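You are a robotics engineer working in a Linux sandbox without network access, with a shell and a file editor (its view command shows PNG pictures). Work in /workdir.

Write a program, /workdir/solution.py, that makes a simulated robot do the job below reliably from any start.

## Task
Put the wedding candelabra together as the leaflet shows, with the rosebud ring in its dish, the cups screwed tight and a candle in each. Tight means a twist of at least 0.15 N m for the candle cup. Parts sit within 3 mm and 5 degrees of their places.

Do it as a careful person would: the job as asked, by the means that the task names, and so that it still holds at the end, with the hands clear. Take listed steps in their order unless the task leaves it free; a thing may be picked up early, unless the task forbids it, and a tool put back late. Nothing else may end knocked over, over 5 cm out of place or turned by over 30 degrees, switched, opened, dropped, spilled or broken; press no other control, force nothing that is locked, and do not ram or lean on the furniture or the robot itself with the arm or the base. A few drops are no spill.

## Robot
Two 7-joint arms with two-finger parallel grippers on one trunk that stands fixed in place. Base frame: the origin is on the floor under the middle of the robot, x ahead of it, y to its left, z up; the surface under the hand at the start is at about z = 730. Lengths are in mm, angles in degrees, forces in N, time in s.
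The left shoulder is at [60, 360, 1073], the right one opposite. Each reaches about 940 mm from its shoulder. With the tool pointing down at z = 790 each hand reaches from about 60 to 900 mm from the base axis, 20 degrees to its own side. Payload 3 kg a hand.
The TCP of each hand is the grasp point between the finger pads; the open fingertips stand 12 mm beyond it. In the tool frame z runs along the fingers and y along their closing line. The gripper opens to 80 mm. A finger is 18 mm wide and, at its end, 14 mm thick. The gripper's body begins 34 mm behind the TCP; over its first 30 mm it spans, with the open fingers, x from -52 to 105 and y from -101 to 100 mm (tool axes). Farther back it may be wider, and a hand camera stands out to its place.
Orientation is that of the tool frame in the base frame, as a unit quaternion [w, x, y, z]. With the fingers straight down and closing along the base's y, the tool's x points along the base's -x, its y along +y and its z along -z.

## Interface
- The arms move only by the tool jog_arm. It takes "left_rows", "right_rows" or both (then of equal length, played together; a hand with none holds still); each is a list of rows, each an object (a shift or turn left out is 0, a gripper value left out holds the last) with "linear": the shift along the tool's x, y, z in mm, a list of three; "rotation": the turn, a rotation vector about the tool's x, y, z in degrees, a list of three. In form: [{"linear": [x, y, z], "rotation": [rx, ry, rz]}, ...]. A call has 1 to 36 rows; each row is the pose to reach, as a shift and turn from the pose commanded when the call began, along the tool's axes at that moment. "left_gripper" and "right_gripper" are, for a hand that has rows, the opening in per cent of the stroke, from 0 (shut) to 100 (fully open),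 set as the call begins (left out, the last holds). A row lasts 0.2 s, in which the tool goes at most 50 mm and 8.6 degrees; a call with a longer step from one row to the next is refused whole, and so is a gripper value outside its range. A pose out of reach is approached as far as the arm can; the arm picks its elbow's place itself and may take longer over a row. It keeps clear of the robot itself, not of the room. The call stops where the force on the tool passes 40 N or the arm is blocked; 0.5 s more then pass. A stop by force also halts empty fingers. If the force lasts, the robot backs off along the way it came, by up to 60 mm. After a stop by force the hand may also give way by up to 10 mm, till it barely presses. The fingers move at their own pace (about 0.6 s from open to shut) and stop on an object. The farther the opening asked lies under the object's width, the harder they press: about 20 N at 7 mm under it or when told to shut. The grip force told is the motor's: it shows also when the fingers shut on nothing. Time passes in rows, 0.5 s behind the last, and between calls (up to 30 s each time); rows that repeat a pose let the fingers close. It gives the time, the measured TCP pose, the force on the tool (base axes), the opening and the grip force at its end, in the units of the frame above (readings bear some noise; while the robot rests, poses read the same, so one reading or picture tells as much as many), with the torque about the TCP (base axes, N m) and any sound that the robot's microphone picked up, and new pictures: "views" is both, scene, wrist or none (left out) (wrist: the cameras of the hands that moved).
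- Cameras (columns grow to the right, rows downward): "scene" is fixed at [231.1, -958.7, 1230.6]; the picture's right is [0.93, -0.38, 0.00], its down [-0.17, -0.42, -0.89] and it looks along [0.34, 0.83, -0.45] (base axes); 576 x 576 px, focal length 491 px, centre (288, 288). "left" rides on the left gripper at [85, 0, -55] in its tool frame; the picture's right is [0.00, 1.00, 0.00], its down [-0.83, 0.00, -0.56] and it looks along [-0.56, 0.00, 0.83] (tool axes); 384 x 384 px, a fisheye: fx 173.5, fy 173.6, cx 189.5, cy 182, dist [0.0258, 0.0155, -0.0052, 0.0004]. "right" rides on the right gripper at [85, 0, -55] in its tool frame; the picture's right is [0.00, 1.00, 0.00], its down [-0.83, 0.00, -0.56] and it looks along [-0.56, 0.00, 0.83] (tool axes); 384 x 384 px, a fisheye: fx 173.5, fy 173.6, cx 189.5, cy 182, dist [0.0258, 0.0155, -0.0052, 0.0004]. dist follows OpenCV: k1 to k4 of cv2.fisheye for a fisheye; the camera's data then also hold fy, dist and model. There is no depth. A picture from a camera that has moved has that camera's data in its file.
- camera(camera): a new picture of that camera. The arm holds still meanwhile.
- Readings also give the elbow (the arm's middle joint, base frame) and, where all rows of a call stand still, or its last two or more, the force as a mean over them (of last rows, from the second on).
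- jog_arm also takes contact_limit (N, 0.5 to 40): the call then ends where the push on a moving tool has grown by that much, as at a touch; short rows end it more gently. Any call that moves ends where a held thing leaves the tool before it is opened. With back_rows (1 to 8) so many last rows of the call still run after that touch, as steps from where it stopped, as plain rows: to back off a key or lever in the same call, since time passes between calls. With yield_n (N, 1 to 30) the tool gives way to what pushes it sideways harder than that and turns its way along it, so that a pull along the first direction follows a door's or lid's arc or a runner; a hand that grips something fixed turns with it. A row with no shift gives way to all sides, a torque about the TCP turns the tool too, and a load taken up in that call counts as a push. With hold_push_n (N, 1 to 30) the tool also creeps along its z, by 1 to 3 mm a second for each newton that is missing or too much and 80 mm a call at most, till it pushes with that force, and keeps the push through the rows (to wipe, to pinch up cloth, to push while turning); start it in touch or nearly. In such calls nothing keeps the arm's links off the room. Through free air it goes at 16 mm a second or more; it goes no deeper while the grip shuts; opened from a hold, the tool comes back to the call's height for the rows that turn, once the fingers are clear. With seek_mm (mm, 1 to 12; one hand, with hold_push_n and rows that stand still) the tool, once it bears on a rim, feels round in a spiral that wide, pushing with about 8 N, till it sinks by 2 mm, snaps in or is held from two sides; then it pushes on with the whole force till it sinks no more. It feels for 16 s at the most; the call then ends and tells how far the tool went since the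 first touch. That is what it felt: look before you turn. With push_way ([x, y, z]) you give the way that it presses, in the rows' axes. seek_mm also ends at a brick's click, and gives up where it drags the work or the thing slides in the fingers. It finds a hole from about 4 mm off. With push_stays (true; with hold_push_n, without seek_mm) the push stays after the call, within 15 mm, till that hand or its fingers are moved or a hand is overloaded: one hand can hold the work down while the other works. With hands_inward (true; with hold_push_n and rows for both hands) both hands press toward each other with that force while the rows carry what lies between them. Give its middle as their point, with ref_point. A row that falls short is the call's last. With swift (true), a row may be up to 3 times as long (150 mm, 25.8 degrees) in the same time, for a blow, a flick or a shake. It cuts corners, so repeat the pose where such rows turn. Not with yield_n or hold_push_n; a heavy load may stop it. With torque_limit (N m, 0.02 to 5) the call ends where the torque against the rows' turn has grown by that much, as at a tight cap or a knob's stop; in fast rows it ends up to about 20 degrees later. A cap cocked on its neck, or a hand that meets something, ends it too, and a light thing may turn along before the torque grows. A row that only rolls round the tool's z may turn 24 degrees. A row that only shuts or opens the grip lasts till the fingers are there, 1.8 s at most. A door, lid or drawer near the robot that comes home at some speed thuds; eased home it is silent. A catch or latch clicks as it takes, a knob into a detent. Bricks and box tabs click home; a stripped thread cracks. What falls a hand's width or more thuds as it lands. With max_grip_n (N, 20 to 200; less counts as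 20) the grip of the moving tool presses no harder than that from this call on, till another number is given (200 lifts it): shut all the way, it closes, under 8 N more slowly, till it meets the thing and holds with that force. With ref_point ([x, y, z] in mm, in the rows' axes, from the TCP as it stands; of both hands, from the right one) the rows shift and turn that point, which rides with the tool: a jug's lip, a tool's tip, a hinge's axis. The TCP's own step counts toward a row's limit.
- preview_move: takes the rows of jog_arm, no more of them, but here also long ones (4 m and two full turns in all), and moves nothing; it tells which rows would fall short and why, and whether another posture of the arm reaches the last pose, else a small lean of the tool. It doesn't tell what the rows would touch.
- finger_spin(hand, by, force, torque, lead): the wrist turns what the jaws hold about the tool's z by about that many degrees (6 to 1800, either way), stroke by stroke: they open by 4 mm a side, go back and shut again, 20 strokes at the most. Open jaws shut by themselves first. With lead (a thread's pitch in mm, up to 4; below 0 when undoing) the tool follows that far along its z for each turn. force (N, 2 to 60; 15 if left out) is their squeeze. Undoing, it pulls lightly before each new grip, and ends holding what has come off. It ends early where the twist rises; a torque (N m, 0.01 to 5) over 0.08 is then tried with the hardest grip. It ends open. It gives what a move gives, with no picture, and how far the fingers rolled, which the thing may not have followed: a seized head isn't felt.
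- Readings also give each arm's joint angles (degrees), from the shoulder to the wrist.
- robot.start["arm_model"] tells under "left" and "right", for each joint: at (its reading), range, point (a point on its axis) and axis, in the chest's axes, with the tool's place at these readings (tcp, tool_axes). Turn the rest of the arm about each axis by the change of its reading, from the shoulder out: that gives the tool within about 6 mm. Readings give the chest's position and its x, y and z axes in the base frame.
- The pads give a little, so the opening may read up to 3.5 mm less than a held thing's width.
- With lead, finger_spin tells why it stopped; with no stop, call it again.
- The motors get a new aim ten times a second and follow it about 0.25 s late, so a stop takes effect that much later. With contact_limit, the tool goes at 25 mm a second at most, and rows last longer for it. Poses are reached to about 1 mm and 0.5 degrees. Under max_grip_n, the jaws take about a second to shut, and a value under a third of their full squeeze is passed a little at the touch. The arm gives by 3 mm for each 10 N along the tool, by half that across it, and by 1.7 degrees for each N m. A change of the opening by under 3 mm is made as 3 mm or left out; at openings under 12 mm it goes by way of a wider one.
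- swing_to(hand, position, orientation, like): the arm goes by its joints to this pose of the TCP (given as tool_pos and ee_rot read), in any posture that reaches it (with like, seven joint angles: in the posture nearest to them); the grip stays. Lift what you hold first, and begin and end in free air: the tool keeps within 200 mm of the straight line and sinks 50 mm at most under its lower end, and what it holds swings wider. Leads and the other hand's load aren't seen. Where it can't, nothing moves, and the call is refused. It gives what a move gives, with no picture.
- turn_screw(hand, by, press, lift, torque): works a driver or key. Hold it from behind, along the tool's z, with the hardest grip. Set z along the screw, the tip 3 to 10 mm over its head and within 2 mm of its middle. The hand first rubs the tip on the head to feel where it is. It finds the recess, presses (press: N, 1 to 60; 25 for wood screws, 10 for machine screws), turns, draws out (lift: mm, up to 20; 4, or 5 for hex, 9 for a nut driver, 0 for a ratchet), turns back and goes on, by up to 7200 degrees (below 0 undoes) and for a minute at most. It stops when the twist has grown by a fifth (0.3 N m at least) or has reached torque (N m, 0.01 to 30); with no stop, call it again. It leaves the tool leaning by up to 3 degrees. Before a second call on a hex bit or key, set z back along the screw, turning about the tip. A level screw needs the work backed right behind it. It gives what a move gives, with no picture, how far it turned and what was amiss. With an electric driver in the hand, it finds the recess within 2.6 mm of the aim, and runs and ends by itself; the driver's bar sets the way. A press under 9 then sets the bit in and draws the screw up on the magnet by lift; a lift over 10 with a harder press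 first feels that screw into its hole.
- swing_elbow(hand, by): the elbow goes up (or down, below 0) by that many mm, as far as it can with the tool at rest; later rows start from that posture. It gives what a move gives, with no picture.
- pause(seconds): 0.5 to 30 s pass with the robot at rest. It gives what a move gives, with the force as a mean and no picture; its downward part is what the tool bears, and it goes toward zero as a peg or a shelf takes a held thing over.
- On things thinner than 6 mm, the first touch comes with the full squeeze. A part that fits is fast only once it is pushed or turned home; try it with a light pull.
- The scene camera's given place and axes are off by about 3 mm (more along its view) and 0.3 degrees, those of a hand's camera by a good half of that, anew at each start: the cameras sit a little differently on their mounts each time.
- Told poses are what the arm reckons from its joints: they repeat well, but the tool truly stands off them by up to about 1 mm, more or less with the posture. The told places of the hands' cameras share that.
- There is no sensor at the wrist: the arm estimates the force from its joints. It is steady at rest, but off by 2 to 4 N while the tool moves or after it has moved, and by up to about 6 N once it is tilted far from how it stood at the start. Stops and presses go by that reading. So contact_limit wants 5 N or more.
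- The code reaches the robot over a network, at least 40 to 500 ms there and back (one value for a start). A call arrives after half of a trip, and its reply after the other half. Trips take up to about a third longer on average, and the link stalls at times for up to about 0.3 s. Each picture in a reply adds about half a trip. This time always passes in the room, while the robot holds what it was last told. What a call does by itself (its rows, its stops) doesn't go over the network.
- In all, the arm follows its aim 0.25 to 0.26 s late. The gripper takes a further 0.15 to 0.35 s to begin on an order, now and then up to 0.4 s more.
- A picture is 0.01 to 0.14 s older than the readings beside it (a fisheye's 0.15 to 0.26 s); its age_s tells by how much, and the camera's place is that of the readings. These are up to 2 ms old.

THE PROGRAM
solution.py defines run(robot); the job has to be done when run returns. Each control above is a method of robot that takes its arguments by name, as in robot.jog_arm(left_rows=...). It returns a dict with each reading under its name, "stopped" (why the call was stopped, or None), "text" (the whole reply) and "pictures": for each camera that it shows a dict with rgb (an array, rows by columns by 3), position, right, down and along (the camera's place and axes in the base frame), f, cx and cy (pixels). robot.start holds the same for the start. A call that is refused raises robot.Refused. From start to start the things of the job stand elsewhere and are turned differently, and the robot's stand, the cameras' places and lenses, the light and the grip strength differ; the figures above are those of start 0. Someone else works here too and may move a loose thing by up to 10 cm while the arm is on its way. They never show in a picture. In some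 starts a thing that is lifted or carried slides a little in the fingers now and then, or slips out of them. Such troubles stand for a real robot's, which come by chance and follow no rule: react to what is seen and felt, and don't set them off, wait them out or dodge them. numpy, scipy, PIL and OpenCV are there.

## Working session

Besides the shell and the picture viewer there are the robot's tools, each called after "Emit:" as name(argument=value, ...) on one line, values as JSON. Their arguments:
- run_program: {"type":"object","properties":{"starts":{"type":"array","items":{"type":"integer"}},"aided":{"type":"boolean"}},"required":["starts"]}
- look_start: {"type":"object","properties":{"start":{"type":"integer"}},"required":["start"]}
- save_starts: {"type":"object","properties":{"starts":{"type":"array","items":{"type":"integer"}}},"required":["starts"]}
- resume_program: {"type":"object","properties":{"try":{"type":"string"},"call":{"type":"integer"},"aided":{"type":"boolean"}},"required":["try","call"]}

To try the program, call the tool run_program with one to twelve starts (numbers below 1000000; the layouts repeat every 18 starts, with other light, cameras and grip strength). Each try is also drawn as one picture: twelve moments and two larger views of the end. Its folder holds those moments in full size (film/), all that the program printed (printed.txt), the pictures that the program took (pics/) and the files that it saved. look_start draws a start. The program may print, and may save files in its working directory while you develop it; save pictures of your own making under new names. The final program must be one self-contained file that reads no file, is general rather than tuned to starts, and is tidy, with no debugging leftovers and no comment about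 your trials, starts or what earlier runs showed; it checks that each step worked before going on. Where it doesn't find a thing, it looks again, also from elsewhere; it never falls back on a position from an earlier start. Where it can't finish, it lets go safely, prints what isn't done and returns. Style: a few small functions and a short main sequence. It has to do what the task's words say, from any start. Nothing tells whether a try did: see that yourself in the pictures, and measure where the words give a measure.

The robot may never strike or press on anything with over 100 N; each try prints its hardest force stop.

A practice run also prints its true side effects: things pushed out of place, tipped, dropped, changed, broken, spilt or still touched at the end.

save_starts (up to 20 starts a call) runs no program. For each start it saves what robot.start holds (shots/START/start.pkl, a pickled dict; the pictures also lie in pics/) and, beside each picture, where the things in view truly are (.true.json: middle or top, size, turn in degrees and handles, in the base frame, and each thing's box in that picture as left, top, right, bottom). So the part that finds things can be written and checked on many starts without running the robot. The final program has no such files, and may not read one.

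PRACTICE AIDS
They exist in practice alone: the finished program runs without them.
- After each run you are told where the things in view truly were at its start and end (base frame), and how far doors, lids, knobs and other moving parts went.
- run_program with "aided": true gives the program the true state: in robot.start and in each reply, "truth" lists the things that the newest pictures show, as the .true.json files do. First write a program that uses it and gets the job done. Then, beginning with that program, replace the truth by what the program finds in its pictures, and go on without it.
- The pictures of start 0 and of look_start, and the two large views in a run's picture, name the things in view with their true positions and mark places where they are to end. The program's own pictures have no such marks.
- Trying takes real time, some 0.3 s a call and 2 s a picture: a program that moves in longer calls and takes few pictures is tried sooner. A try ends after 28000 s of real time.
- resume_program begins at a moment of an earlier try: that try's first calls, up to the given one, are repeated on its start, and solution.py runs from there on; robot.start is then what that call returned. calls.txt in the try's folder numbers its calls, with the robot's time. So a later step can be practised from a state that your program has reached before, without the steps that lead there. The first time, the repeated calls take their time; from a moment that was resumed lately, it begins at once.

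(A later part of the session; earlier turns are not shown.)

View /workdir/tmp/m0.png

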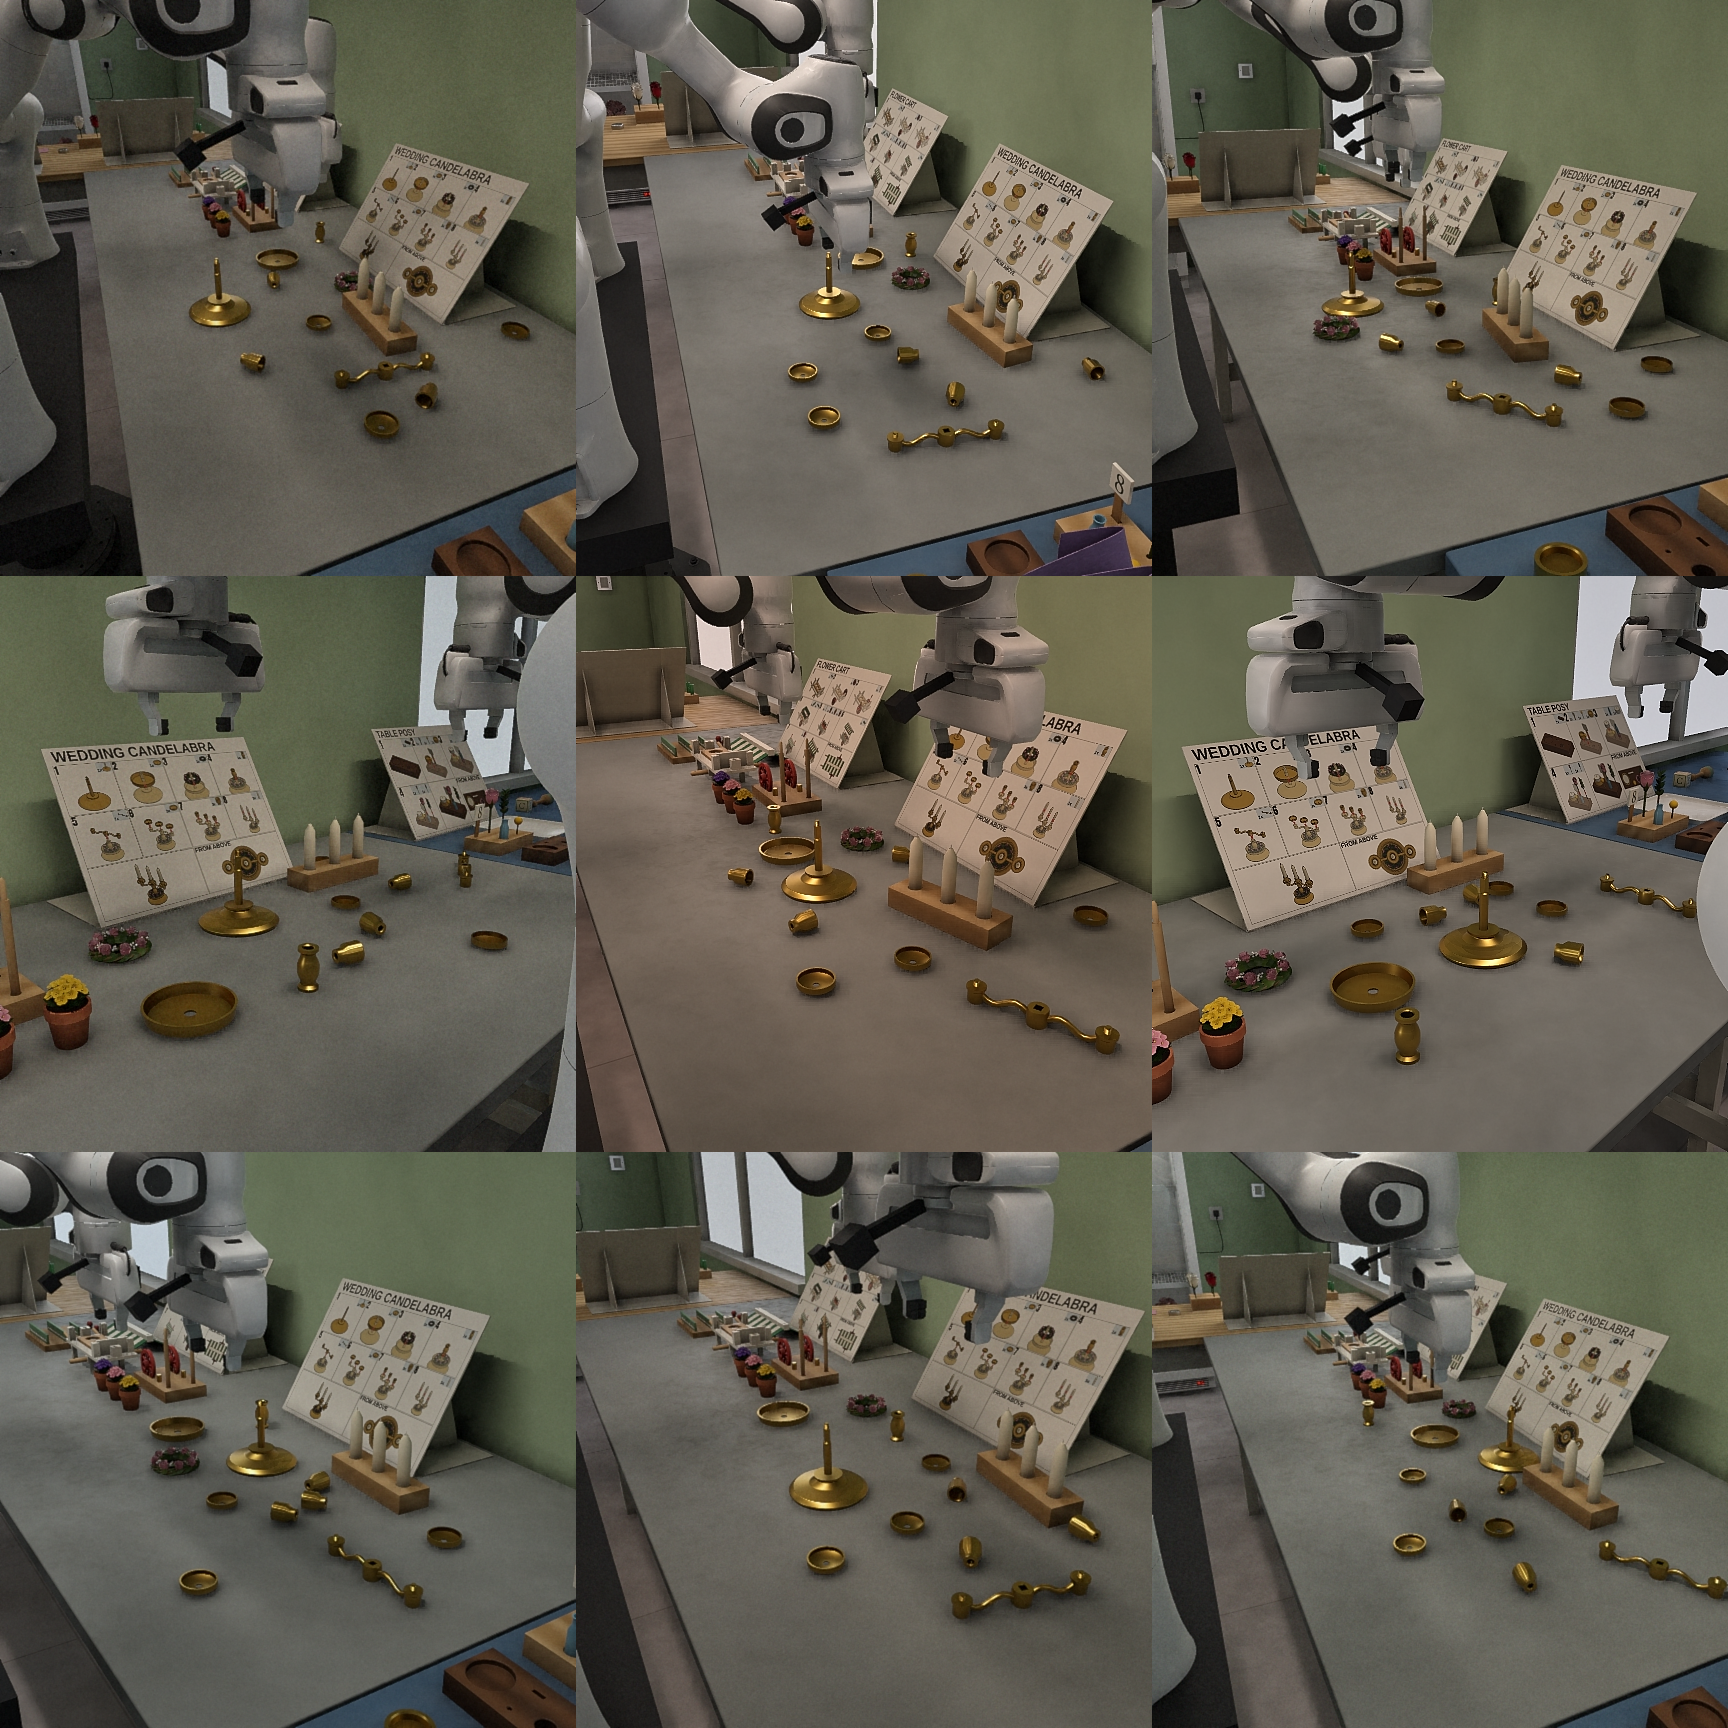

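View /workdir/tmp/m1.png

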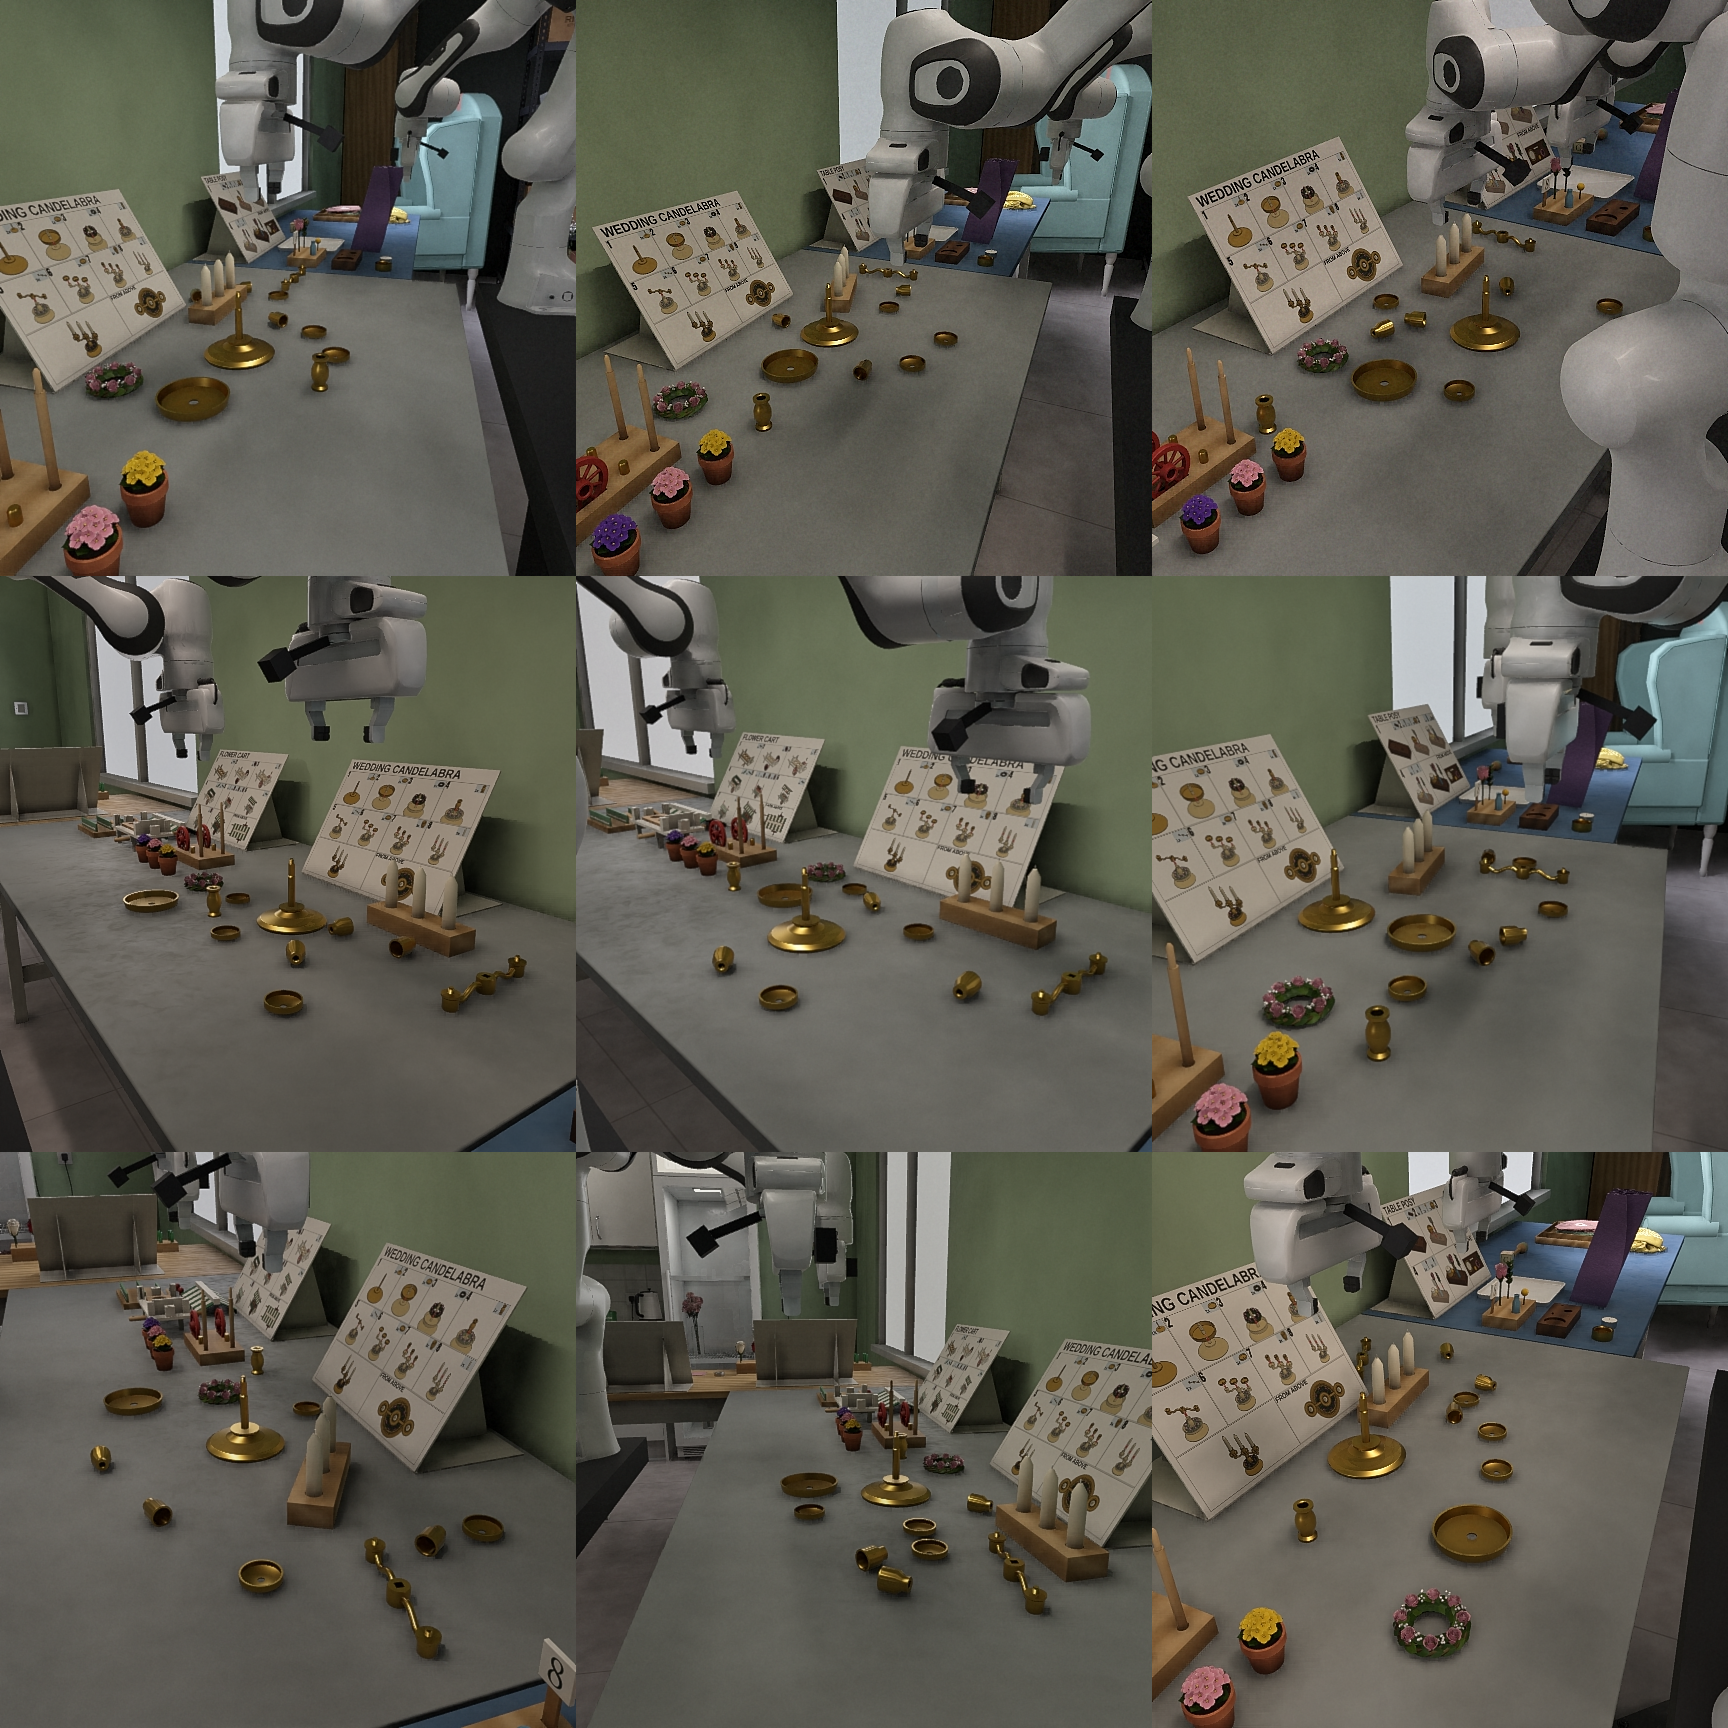

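View /workdir/tmp/m2.png

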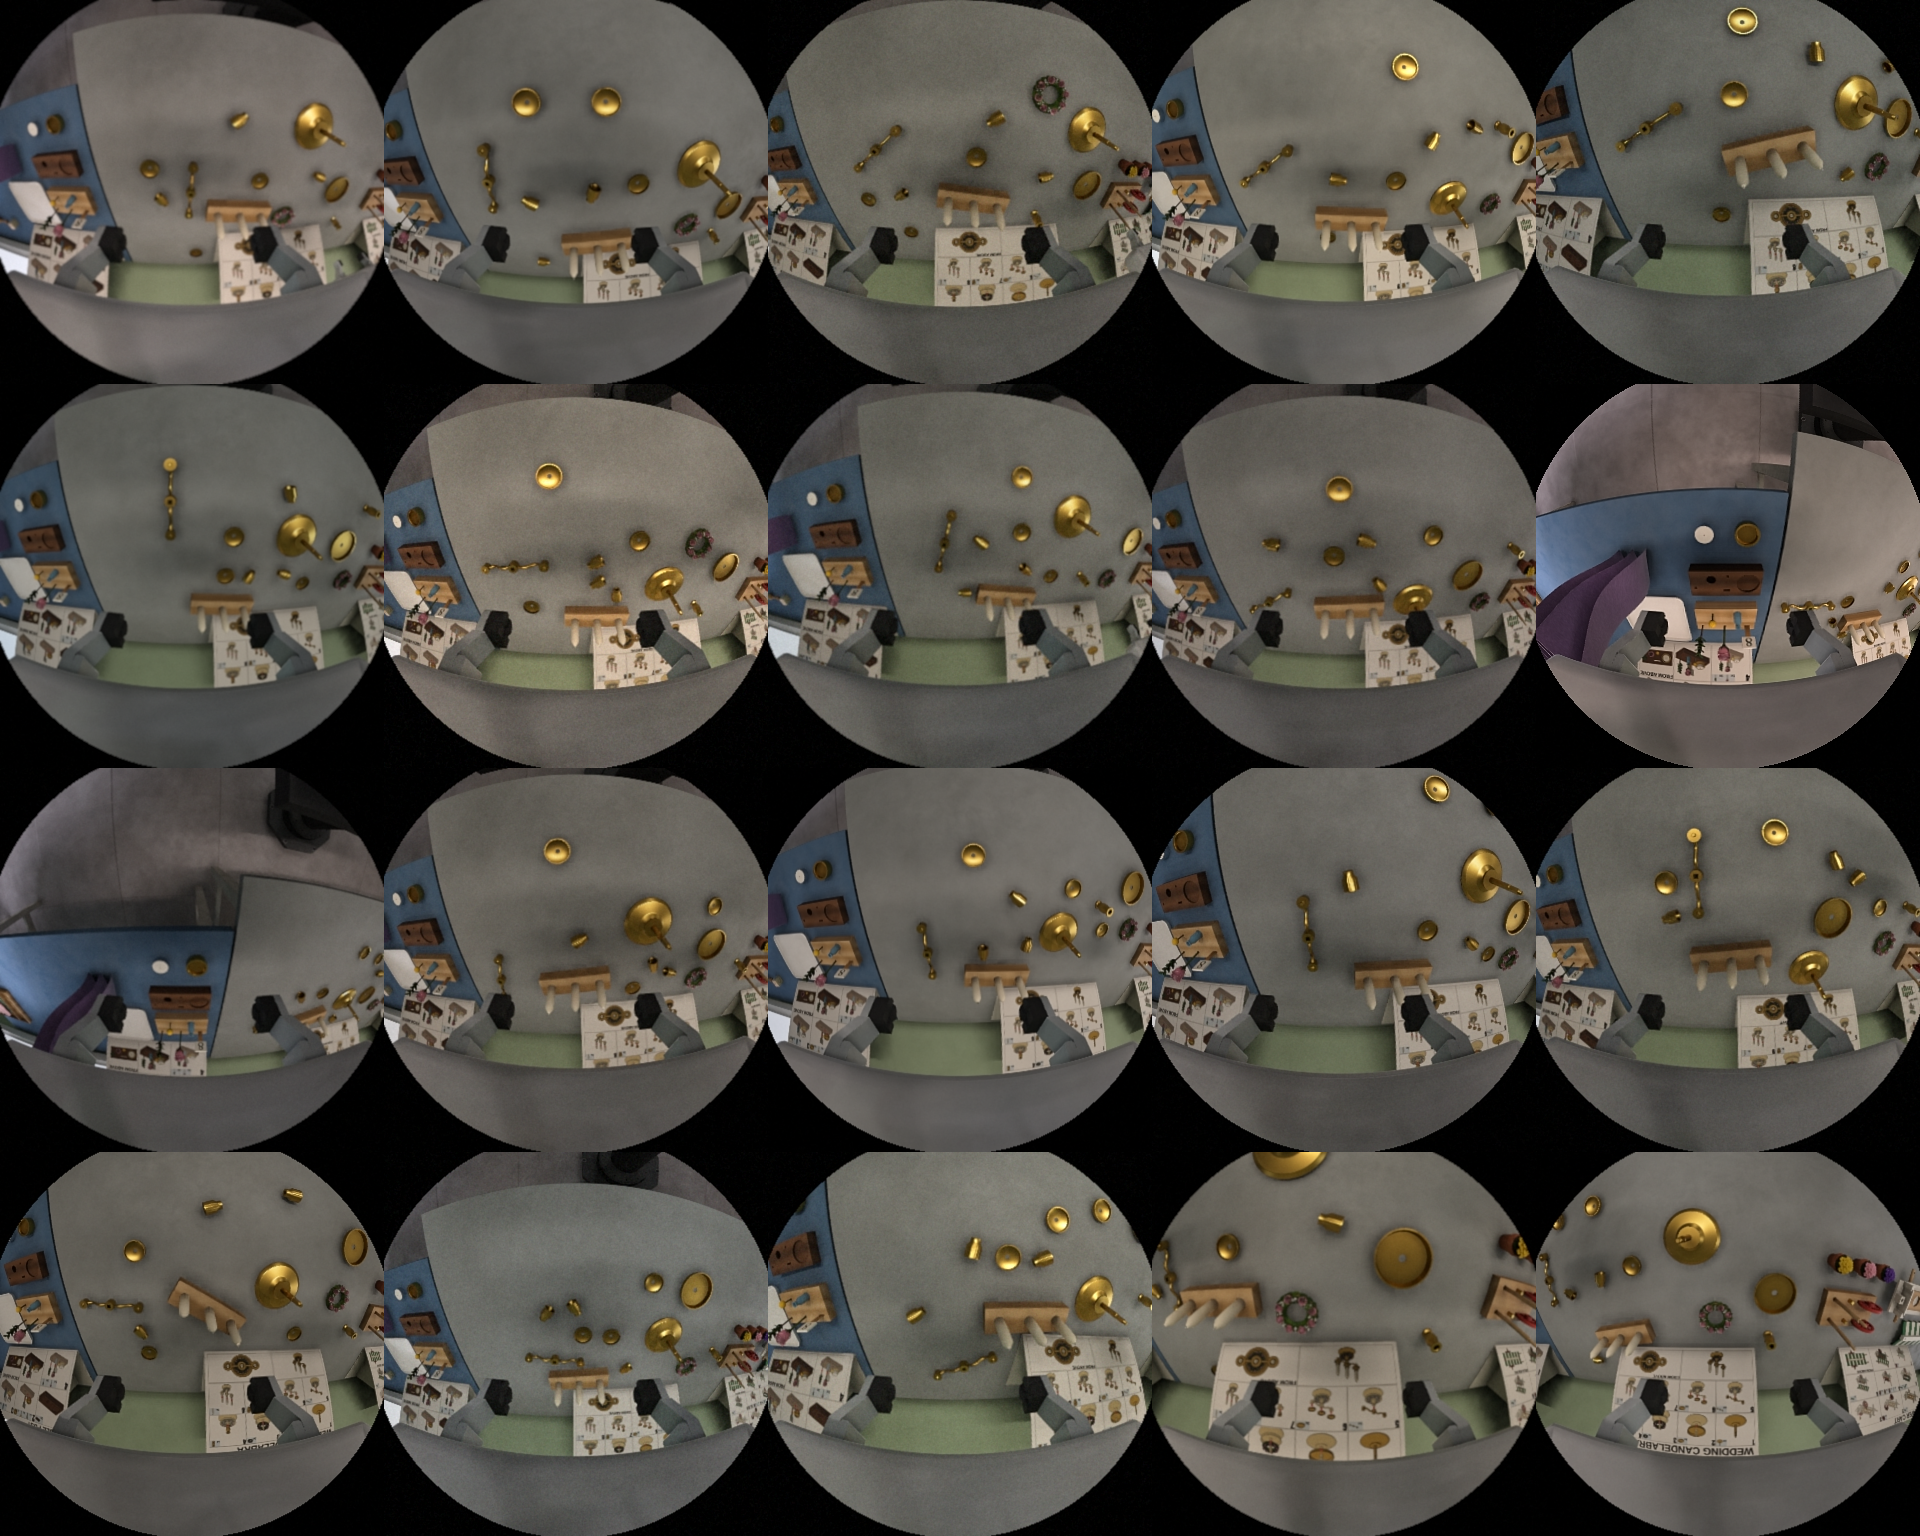

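```bash
cd /workdir; cat > layouts.py <<'E'
import json,pickle,numpy as np,cv2
def things(s):
    d={}
    for c in ['scene','left','right']:
        for t in json.load(open(f'/workdir/shots/{s}/pics/000_{c}.true.json'))['things']:
            d[(t['name'],tuple(t['centre']))]=t
    return [d[k] for k in sorted(d)]
if __name__=='__main__':
    tiles=[]
    for s in range(18):
        im=np.full((330,480,3),255,np.uint8)
        P=lambda x,y:(int((520-y)*0.4),int((1080-x)*0.4))
        for x in range(300,1100,100): cv2.line(im,P(x,520),P(x,-680),(230,230,230))
        for y in range(-600,600,100): cv2.line(im,P(260,y),P(1080,y),(230,230,230) if y else (180,180,180))
        T=things(s)
        for t in T:
            x,y,_=t['centre'];a,b,c=t['size'];w=np.radians(t['yaw'])
            n=t['name']
            if n in('candelabra foot','flower dish','rosebud ring','column sleeve','drip pan','taper candle'):
                col={'candelabra foot':(0,0,255),'flower dish':(0,150,200),'rosebud ring':(0,150,0),'column sleeve':(255,0,0),'drip pan':(0,100,150),'taper candle':(0,0,0)}[n]
                cv2.circle(im,P(x,y),int(a*.2),col,1)
            else:
                if n=='candle cup': a,b=36,29
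                pts=[P(x+u*a/2*np.cos(w)-v*b/2*np.sin(w),y+u*a/2*np.sin(w)+v*b/2*np.cos(w)) for u,v in[(1,1),(1,-1),(-1,-1),(-1,1)]]
                cv2.polylines(im,[np.array(pts)],True,(200,0,200) if n=='candle cup' else (0,0,0))
                if n=='candle cup': cv2.line(im,P(x,y),P(x+40*np.cos(w),y+40*np.sin(w)),(200,0,200))
        cv2.putText(im,str(s),(5,20),0,0.7,(0,0,0),2);cv2.rectangle(im,(0,0),(479,329),(0,0,0))
        tiles.append(im)
        from collections import Counter
        print(s,[ (t['name'],t['centre'][:2],t['yaw']) for t in T if t['name'] in('leaflet','candle rack','candelabra foot')],{k:v for k,v in Counter(t['name'] for t in T).items() if k in('drip pan','candle cup')}, set(t['tilt'] for t in T if t['name'] not in ('candle cup',)))
    tiles+= [tiles[0]*0]*2
    cv2.imwrite('tmp/lay.png',np.vstack([np.hstack(tiles[4*r:4*r+4]) for r in range(5)]))
E
python3 layouts.py
```

```text
0 [('candelabra foot', [436.0, -96.0], -65.0), ('candle rack', [699.0, -269.0], -94.0), ('leaflet', [911.0, -103.0], -89.0)] {'candle cup': 3, 'drip pan': 3} {0}
1 [('candelabra foot', [526.0, 37.0], -145.0), ('candle rack', [770.0, -191.0], -83.0)] {'candle cup': 3, 'drip pan': 3} {0}
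2 [('candelabra foot', [473.0, 75.0], 180.0)] {'candle cup': 3, 'drip pan': 3} {0}
3 [('candelabra foot', [706.0, 124.0], 145.0)] {'candle cup': 3, 'drip pan': 3} {0}
4 [('candelabra foot', [564.0, 10.0], -87.0)] {'candle cup': 3, 'drip pan': 3} {0}
5 [('candelabra foot', [592.0, 33.0], -94.0)] {'candle cup': 3, 'drip pan': 3} {0}
6 [('candelabra foot', [697.0, -76.0], -177.0)] {'candle cup': 3, 'drip pan': 3} {0}
7 [('candelabra foot', [492.0, -20.0], 169.0), ('leaflet', [924.0, 35.0], -90.0)] {'candle cup': 3, 'drip pan': 3} {0}
8 [('candelabra foot', [751.0, -32.0], -171.0)] {'candle cup': 3, 'drip pan': 3} {0}
9 [('candelabra foot', [613.0, 84.0], 15.0)] {'candle cup': 3, 'drip pan': 3} {0}
10 [('candelabra foot', [730.0, -21.0], -178.0)] {'candle cup': 3, 'drip pan': 3} {0}
11 [('candelabra foot', [526.0, -103.0], 179.0), ('candle rack', [701.0, -280.0], -82.0)] {'candle cup': 3, 'drip pan': 3} {0}
12 [('candelabra foot', [661.0, -24.0], 88.0)] {'candle cup': 3, 'drip pan': 3} {0}
13 [('candelabra foot', [560.0, -3.0], 54.0)] {'candle cup': 3, 'drip pan': 3} {0}
14 [('candelabra foot', [826.0, 78.0], -171.0), ('candle rack', [773.0, -147.0], -83.0)] {'candle cup': 3, 'drip pan': 3} {0}
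15 [('candelabra foot', [670.0, 3.0], -1.0), ('candle rack', [731.0, -174.0], -121.0)] {'candle cup': 3, 'drip pan': 3} {0}
16 [('candelabra foot', [691.0, -4.0], -92.0)] {'candle cup': 3, 'drip pan': 3} {0}
17 [('candelabra foot', [665.0, 85.0], -93.0), ('candle rack', [713.0, -106.0], -87.0), ('leaflet', [870.0, 105.0], -92.0)] {'candle cup': 3, 'drip pan': 3} {0}
```

View /workdir/tmp/lay.png

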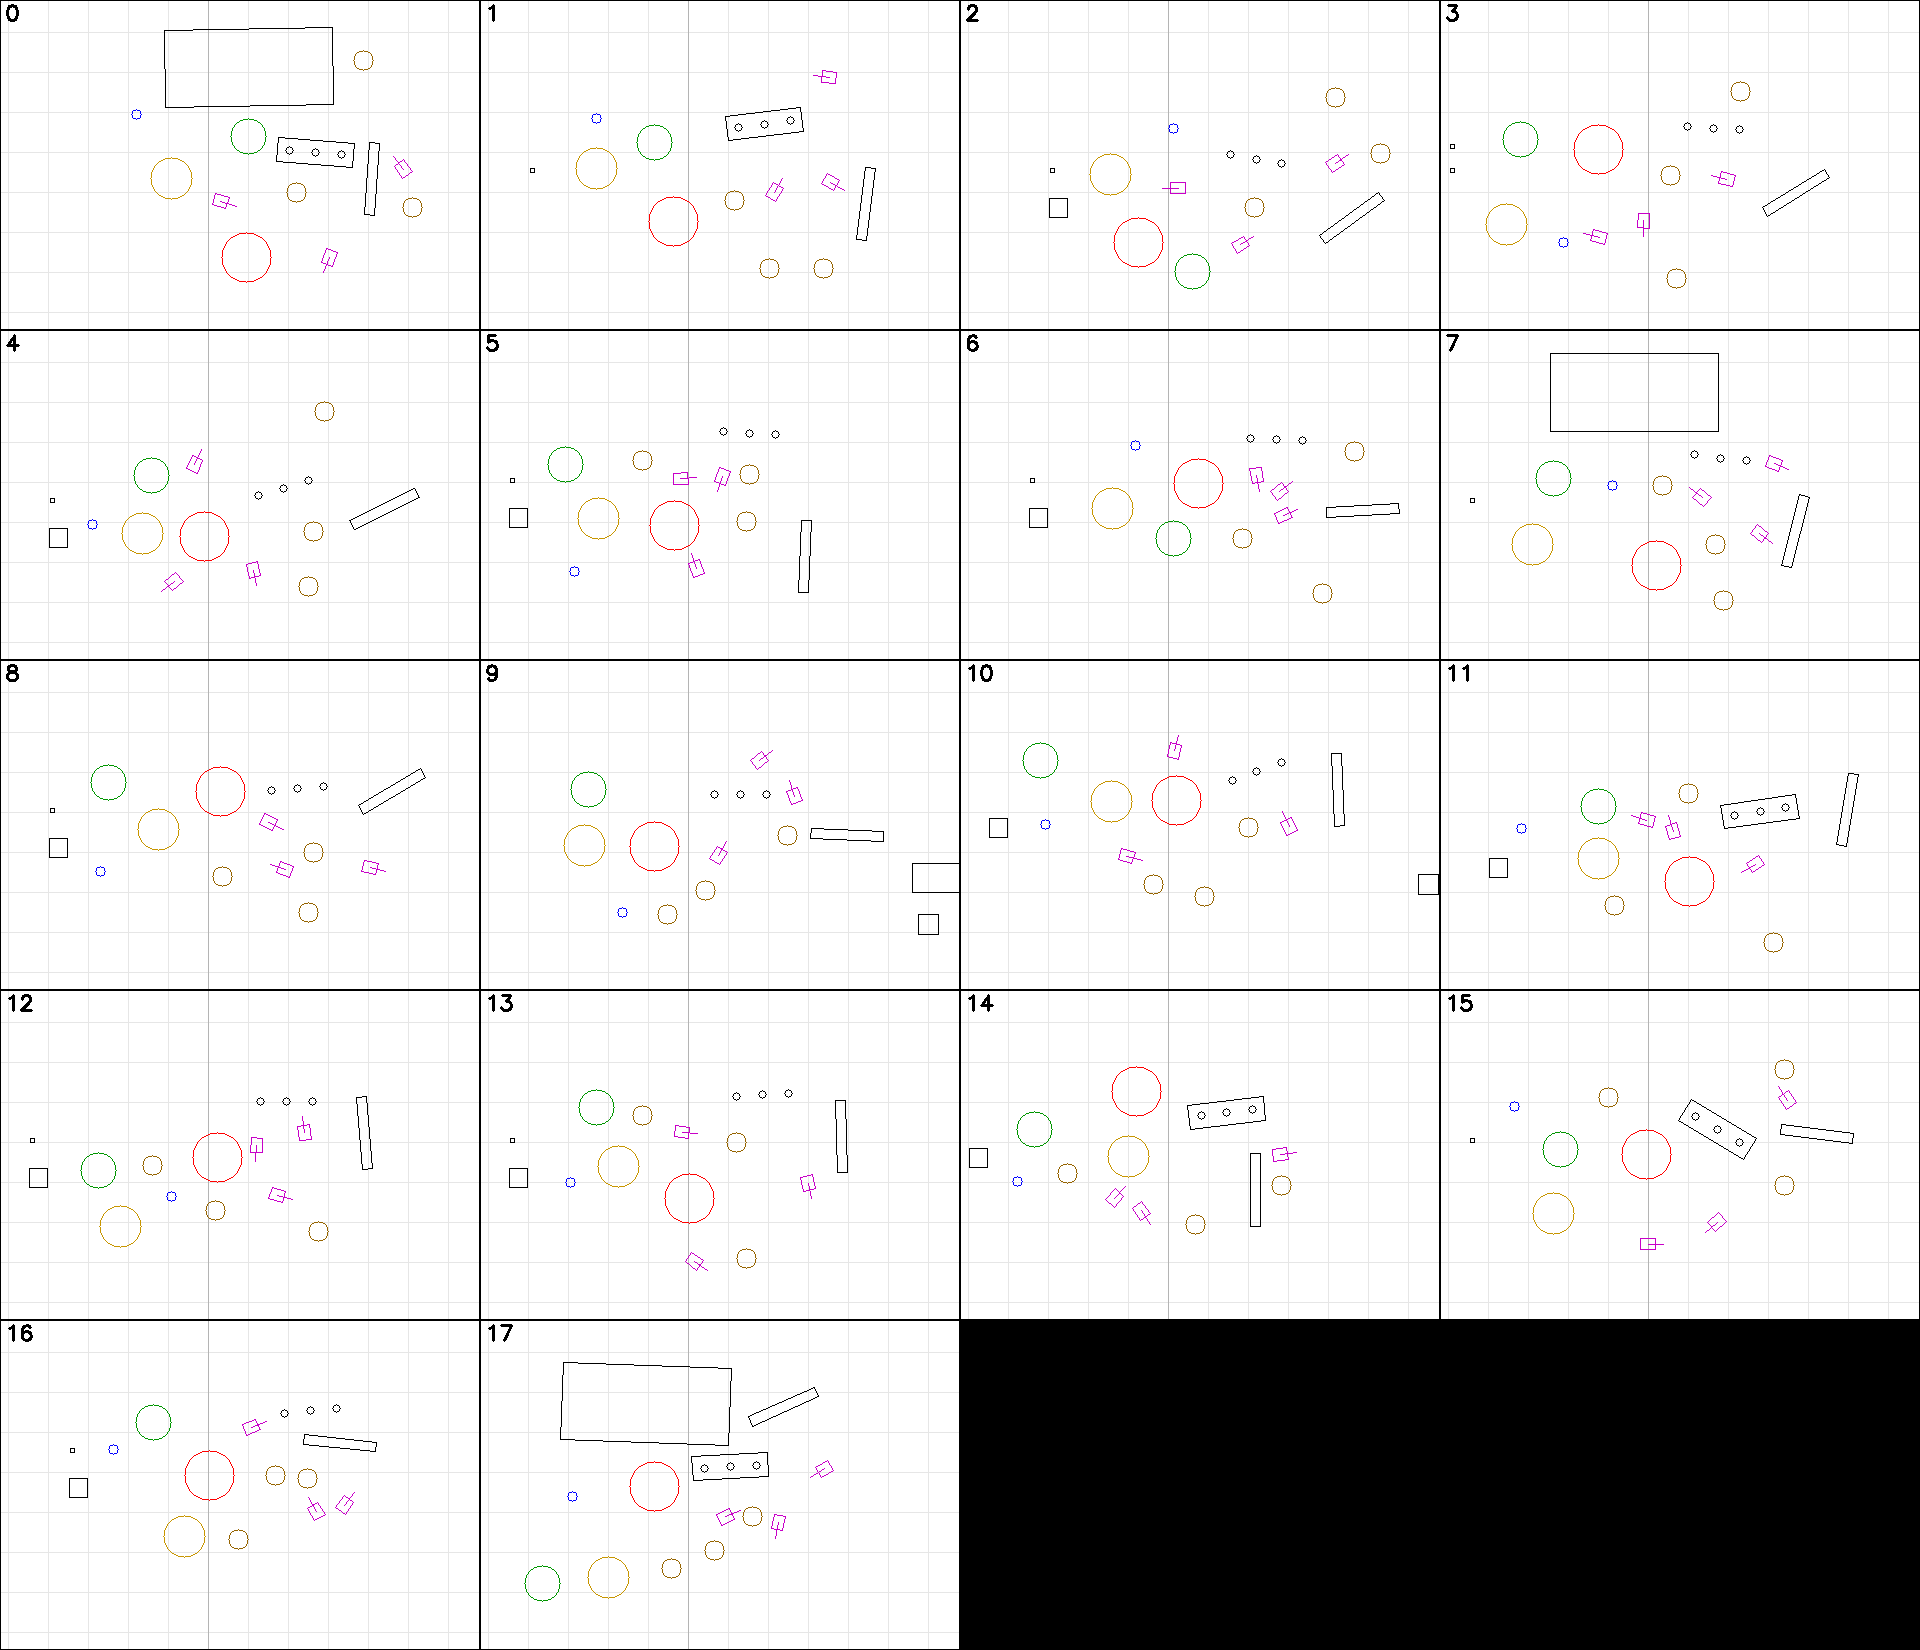

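```bash
cd /workdir; mkdir -p dev; cat > dev/base0.py <<'E'
import numpy as np, pickle, time, cv2
from scipy.spatial.transform import Rotation as Rot

def down(yaw, pitch=0.0, roll=0.0):
    """tool pointing down, turned by yaw about the vertical; pitch about tool y"""
    return (Rot.from_euler('z', yaw, degrees=True) * Rot.from_matrix(np.diag([-1., 1, -1])) * Rot.from_euler('YX', [pitch, roll], degrees=True)).as_matrix()

class Bot:
    def __init__(s, robot):
        s.r = robot; s.last = robot.start; s.truth = {}; s.shots = []
        s.note(robot.start)
    def note(s, rep):
        if 'left_tool_pos' in rep: s.last = rep
        s.newtruth = rep.get('truth')
        return rep
    def pose(s, h):
        q = s.last[h + '_ee_rot']
        return np.array(s.last[h + '_tool_pos']), Rot.from_quat([*q[1:], q[0]]).as_matrix()
    def move(s, h, p=None, R=None, step=40, turn=8, grip=None, hold=0, **kw):
        p0, R0 = s.pose(h)
        p = p0 if p is None else np.array(p, float); R = R0 if R is None else R
        d = R0.T @ (p - p0); w = Rot.from_matrix(R0.T @ R).as_rotvec(degrees=True)
        n = max(1, int(np.ceil(max(np.linalg.norm(d) / step, np.linalg.norm(w) / turn))))
        m = min(n, 36 - hold)
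        rows = [dict(linear=list(d * k / n), rotation=list(w * k / n)) for k in range(1, m + 1)]
        rows += [rows[-1]] * hold
        a = {h + '_rows': rows}
        if grip is not None: a[h + '_gripper'] = grip / 0.8
        rep = s.note(s.r.jog_arm(**a, **kw))
        if m < n and not rep['stopped']: return s.move(h, p, R, step, turn, None, hold, **kw)
        return rep
    def show(s, h, tag=''):
        L = s.last
        print(tag, 't', L['time_s'], 'p', L[h + '_tool_pos'], 'q', L[h + '_ee_rot'], 'F', L[h + '_wrist_force'], 'M', L[h + '_moment'], 'w', L[h + '_grip_width'], L[h + '_grip_force'], 'j', L[h + '_joint angles'], 'stop', L['stopped'])
    def shot(s, cam, tag=''):
        rep = s.r.camera(camera=cam)
        s.note(rep)
        s.shots.append(dict(tag=tag, cam=cam, pic=rep['pictures'][cam], truth=rep.get('truth'), read={k: v for k, v in s.last.items() if k not in ('pictures', 'truth', 'arm_model')}))
        pickle.dump(s.shots, open('shots.pkl', 'wb'))
        return rep
    def look(s, h, target, dist, yaw, pitch=0, tag=''):
        R = down(yaw, pitch)
        al = R @ np.array([-0.5624, 0, 0.8269])
        cam = np.array(target) - al * dist
        p = cam - R @ np.array([85., 0, -55])
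        s.move(h, p, R); s.show(h, tag)
        return s.shot(h, tag)
E
cat > dev/e1.py <<'E'
def run(robot):
    b = Bot(robot)
    print(robot.start.get('truth'))
    rep = b.shot('left', 'first'); print(rep.keys()); print(rep['text'])
    b.move('right', [400, -550, 1050], down(0))
    # leaflet
    b.move('left', [720, -100, 1000], down(0)); b.show('left')
    b.move('left', [800, 0, 1000], down(0)); b.shot('left', 'leaflet')
    b.move('left', [800, -180, 1000], down(0)); b.shot('left', 'leaflet')
    b.move('left', [600, -96, 1000], down(0))
    # foot
    for yaw in (0, -25, -50, -90):
        b.look('left', [436, -96, 835], 135, yaw, 0, 'foot')
    b.move('left', [436, -96, 900], down(0))
    for yaw in (-20, -65):
        b.look('left', [436, -96, 845], 90, yaw, 25, 'foottop')
    b.move('left', [500, -50, 950], down(0))
    b.look('left', [577, -32, 744], 130, 0, 0, 'cup')
    b.look('left', [577, -32, 744], 130, -108, 0, 'cup')
    b.move('left', [600, 50, 950], down(0))
    b.look('left', [634, 91, 744], 150, 0, 0, 'dish')
    b.move('left', [700, 170, 900], down(0))
    b.look('left', [793, 179, 770], 140, -30, 0, 'sleeve')
    b.move('left', [700, 100, 950], down(0))
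    b.move('left', [700, -102, 900], down(0)); b.shot('left', 'ring')
    b.move('left', [500, 300, 1000], down(0))
    b.move('right', [600, -420, 950], down(0))
    b.look('right', [632, -409, 750], 170, 0, 0, 'bar')
    b.look('right', [632, -409, 750], 170, 86, 0, 'bar')
    b.look('right', [554, -404, 750], 125, 86, 0, 'barend')
    b.move('right', [560, -500, 850], down(0))
    b.look('right', [561, -512, 736], 120, 0, 0, 'pan')
    b.move('right', [560, -500, 850], down(0))
    b.look('right', [657, -488, 744], 120, 37, 0, 'cup')
    b.move('right', [560, -400, 950], down(0))
    b.look('right', [699, -269, 820], 170, 0, 0, 'candles')
    b.move('right', [500, -400, 1000], down(0))
    print(b.last['text'])
E
cat dev/base0.py dev/e1.py > solution.py
```

```text
(no output)
```

Emit:
run_program(starts=[0], aided=true)

```text
start 0: the program ran to its end; ended at 65 s after 53 calls; force stops 0; side effects: none; picture: runs/002_start0/film.png
truly, at the start (base frame, mm): candelabra foot middle [436.0, -96.0, 789.0], turned -65.0 degrees; flower dish middle [634.0, 91.0, 738.0], turned -15.0 degrees; rosebud ring middle [740.0, -102.0, 742.0], turned 15.0 degrees; column sleeve middle [793.0, 179.0, 757.0], turned 163.0 degrees; candelabra arm bar middle [632.0, -409.0, 745.0], turned -4.0 degrees; drip pan middle [598.0, -222.0, 736.0], turned 60.0 degrees; taper candle middle [704.0, -204.0, 793.0], turned -94.0 degrees; drip pan middle [930.0, -388.0, 736.0], turned 155.0 degrees; taper candle middle [699.0, -269.0, 793.0], turned -94.0 degrees; drip pan middle [561.0, -512.0, 736.0], turned 44.0 degrees; taper candle middle [695.0, -334.0, 793.0], turned -94.0 degrees; candle cup middle [436.0, -304.0, 744.0], turned 159.0 degrees;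 candle cup middle [657.0, -488.0, 744.0], turned 37.0 degrees; candle cup middle [577.0, -32.0, 744.0], turned -108.0 degrees; leaflet middle [911.0, -103.0, 863.0], turned -89.0 degrees; candle rack middle [699.0, -269.0, 747.0], turned -94.0 degrees
truly, at the end (base frame, mm): candelabra foot middle [436.0, -96.0, 789.0], turned -65.0 degrees; flower dish middle [634.0, 91.0, 738.0], turned -15.0 degrees; rosebud ring middle [740.0, -102.0, 742.0], turned 15.0 degrees; column sleeve middle [793.0, 179.0, 757.0], turned 163.0 degrees; candelabra arm bar middle [632.0, -409.0, 745.0], turned -4.0 degrees; drip pan middle [598.0, -222.0, 736.0], turned 60.0 degrees; taper candle middle [704.0, -204.0, 793.0], turned -94.0 degrees; drip pan middle [930.0, -388.0, 736.0], turned 155.0 degrees; taper candle middle [699.0, -269.0, 793.0], turned -94.0 degrees; drip pan middle [561.0, -512.0, 736.0], turned 44.0 degrees; taper candle middle [695.0, -334.0, 793.0], turned -94.0 degrees; candle cup middle [436.0, -304.0, 744.0], turned 159.0 degrees; candle cup middle [657.0, -488.0, 744.0], turned 37.0 degrees; candle cup middle [577.0, -32.0, 744.0], turned -108.0 degrees; yellow potted plant middle [560.0, 324.0, 766.0], turned -90.0 degrees; canopy pole middle [655.0, 340.0, 813.0], turned -90.0 degrees
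 -32.3, 796.9] q [0.0, 0.002, 1.0, -0.002] F [1.6, -1.0, 2.6] M [0.04, 0.13, -0.02] w 80.0 0.1 j [34.7, 41.1, 1.9, 101.1, -1.8, 37.7, 37.5] stop None
cup t 27.3 p [573.5, -43.0, 796.7] q [0.0, 0.81, 0.587, 0.001] F [0.7, -1.2, 1.6] M [0.19, 0.04, 0.0] w 80.0 0.1 j [17.5, 43.2, 22.2, 101.7, -24.1, 39.7, -55.0] stop None
dish t 32.2 p [634.3, 91.4, 812.8] q [-0.003, -0.001, 1.0, 0.0] F [1.2, -1.3, -0.2] M [0.18, 0.12, 0.01] w 80.0 0.1 j [20.7, 36.1, 4.5, 107.5, -4.2, 36.9, 27.8] stop None
sleeve t 35.5 p [798.4, 176.8, 831.5] q [0.001, 0.26, 0.966, 0.002] F [2.1, 0.0, 2.3] M [0.08, 0.17, 0.05] w 80.0 0.0 j [9.0, 55.9, 7.6, 68.2, -7.9, 56.3, -12.5] stop None
bar t 47.1 p [621.4, -408.3, 834.8] q [-0.002, 0.0, 1.0, 0.0] F [-0.2, 0.4, -1.4] M [0.0, -0.03, 0.13] w 80.0 0.1 j [-3.5, 24.4, -1.4, 124.2, 1.0, 31.6, -5.6] stop None
bar t 50.0 p [631.3, -419.6, 835.5] q [0.002, -0.684, 0.729, 0.0] F [-0.7, 2.4, -0.7] M [-0.36, -0.1, 0.02] w 80.0 0.1 j [-20.9, 26.4, 14.5, 122.0, -11.4, 32.7, -84.7] stop None
barend t 51.3 p [555.4, -389.3, 798.5] q [-0.001, -0.679, 0.734, 0.0] F [2.0, 1.4, -2.4] M [-0.08, 0.25, 0.18] w 80.0 0.1 j [-18.4, 22.7, 13.0, 136.9, -14.1, 21.5, -78.8] stop None
pan t 55.4 p [578.1, -511.4, 779.9] q [0.0, 0.002, 1.0, 0.0] F [1.2, 1.7, -2.6] M [-0.14, 0.19, 0.02] w 80.0 0.1 j [-13.9, 29.2, -2.1, 127.9, 2.7, 23.0, -18.0] stop None
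cup t 59.6 p [670.5, -477.7, 788.7] q [0.001, -0.314, 0.949, -0.001] F [0.3, 1.4, -2.5] M [-0.02, 0.04, -0.01] w 80.0 0.1 j [-15.3, 37.3, 4.4, 110.2, -5.1, 32.4, -44.2] stop None
candles t 63.2 p [688.9, -269.6, 904.8] q [-0.001, -0.001, 1.0, -0.002] F [-1.6, 1.2, -3.6] M [-0.09, -0.27, 0.05] w 80.0 0.1 j [3.0, 26.5, 5.7, 107.6, -3.7, 46.2, 10.5] stop None
time_s: 65.4
left_tool_pos: [500.5, 300.6, 997.1]
left_ee_rot: [-0.003, 0.001, 1.0, -0.002]
left_wrist_force: [1.7, -0.3, 1.0]
left_moment: [0.14, 0.1, -0.07]
left_grip_width: 80.0
left_grip_force: 0.1
left_joint angles: [10.2, -11.8, -2.5, 143.7, -0.4, 48.4, 7.9]
left_elbow: [76.0, 361.0, 1399.0]
right_tool_pos: [499.0, -399.3, 998.9]
right_ee_rot: [0.002, 0.002, 1.0, 0.003]
right_wrist_force: [1.4, 2.6, -3.0]
right_moment: [-0.13, 0.24, -0.03]
right_grip_width: 80.0
right_grip_force: 0.0
right_joint angles: [-5.6, -12.8, 0.4, 144.5, 0.5, 48.2, -5.3]
right_elbow: [70.0, -359.9, 1398.9]
right joints allow a turn about the tool's z of: [130.0, -210.0]
chest position: [0.3, 0.2, 1072.9]
chest axes: [[1.0, -0.0001, -0.0002], [0.0001, 1.0, -0.0001], [0.0002, 0.0001, 1.0]]
```

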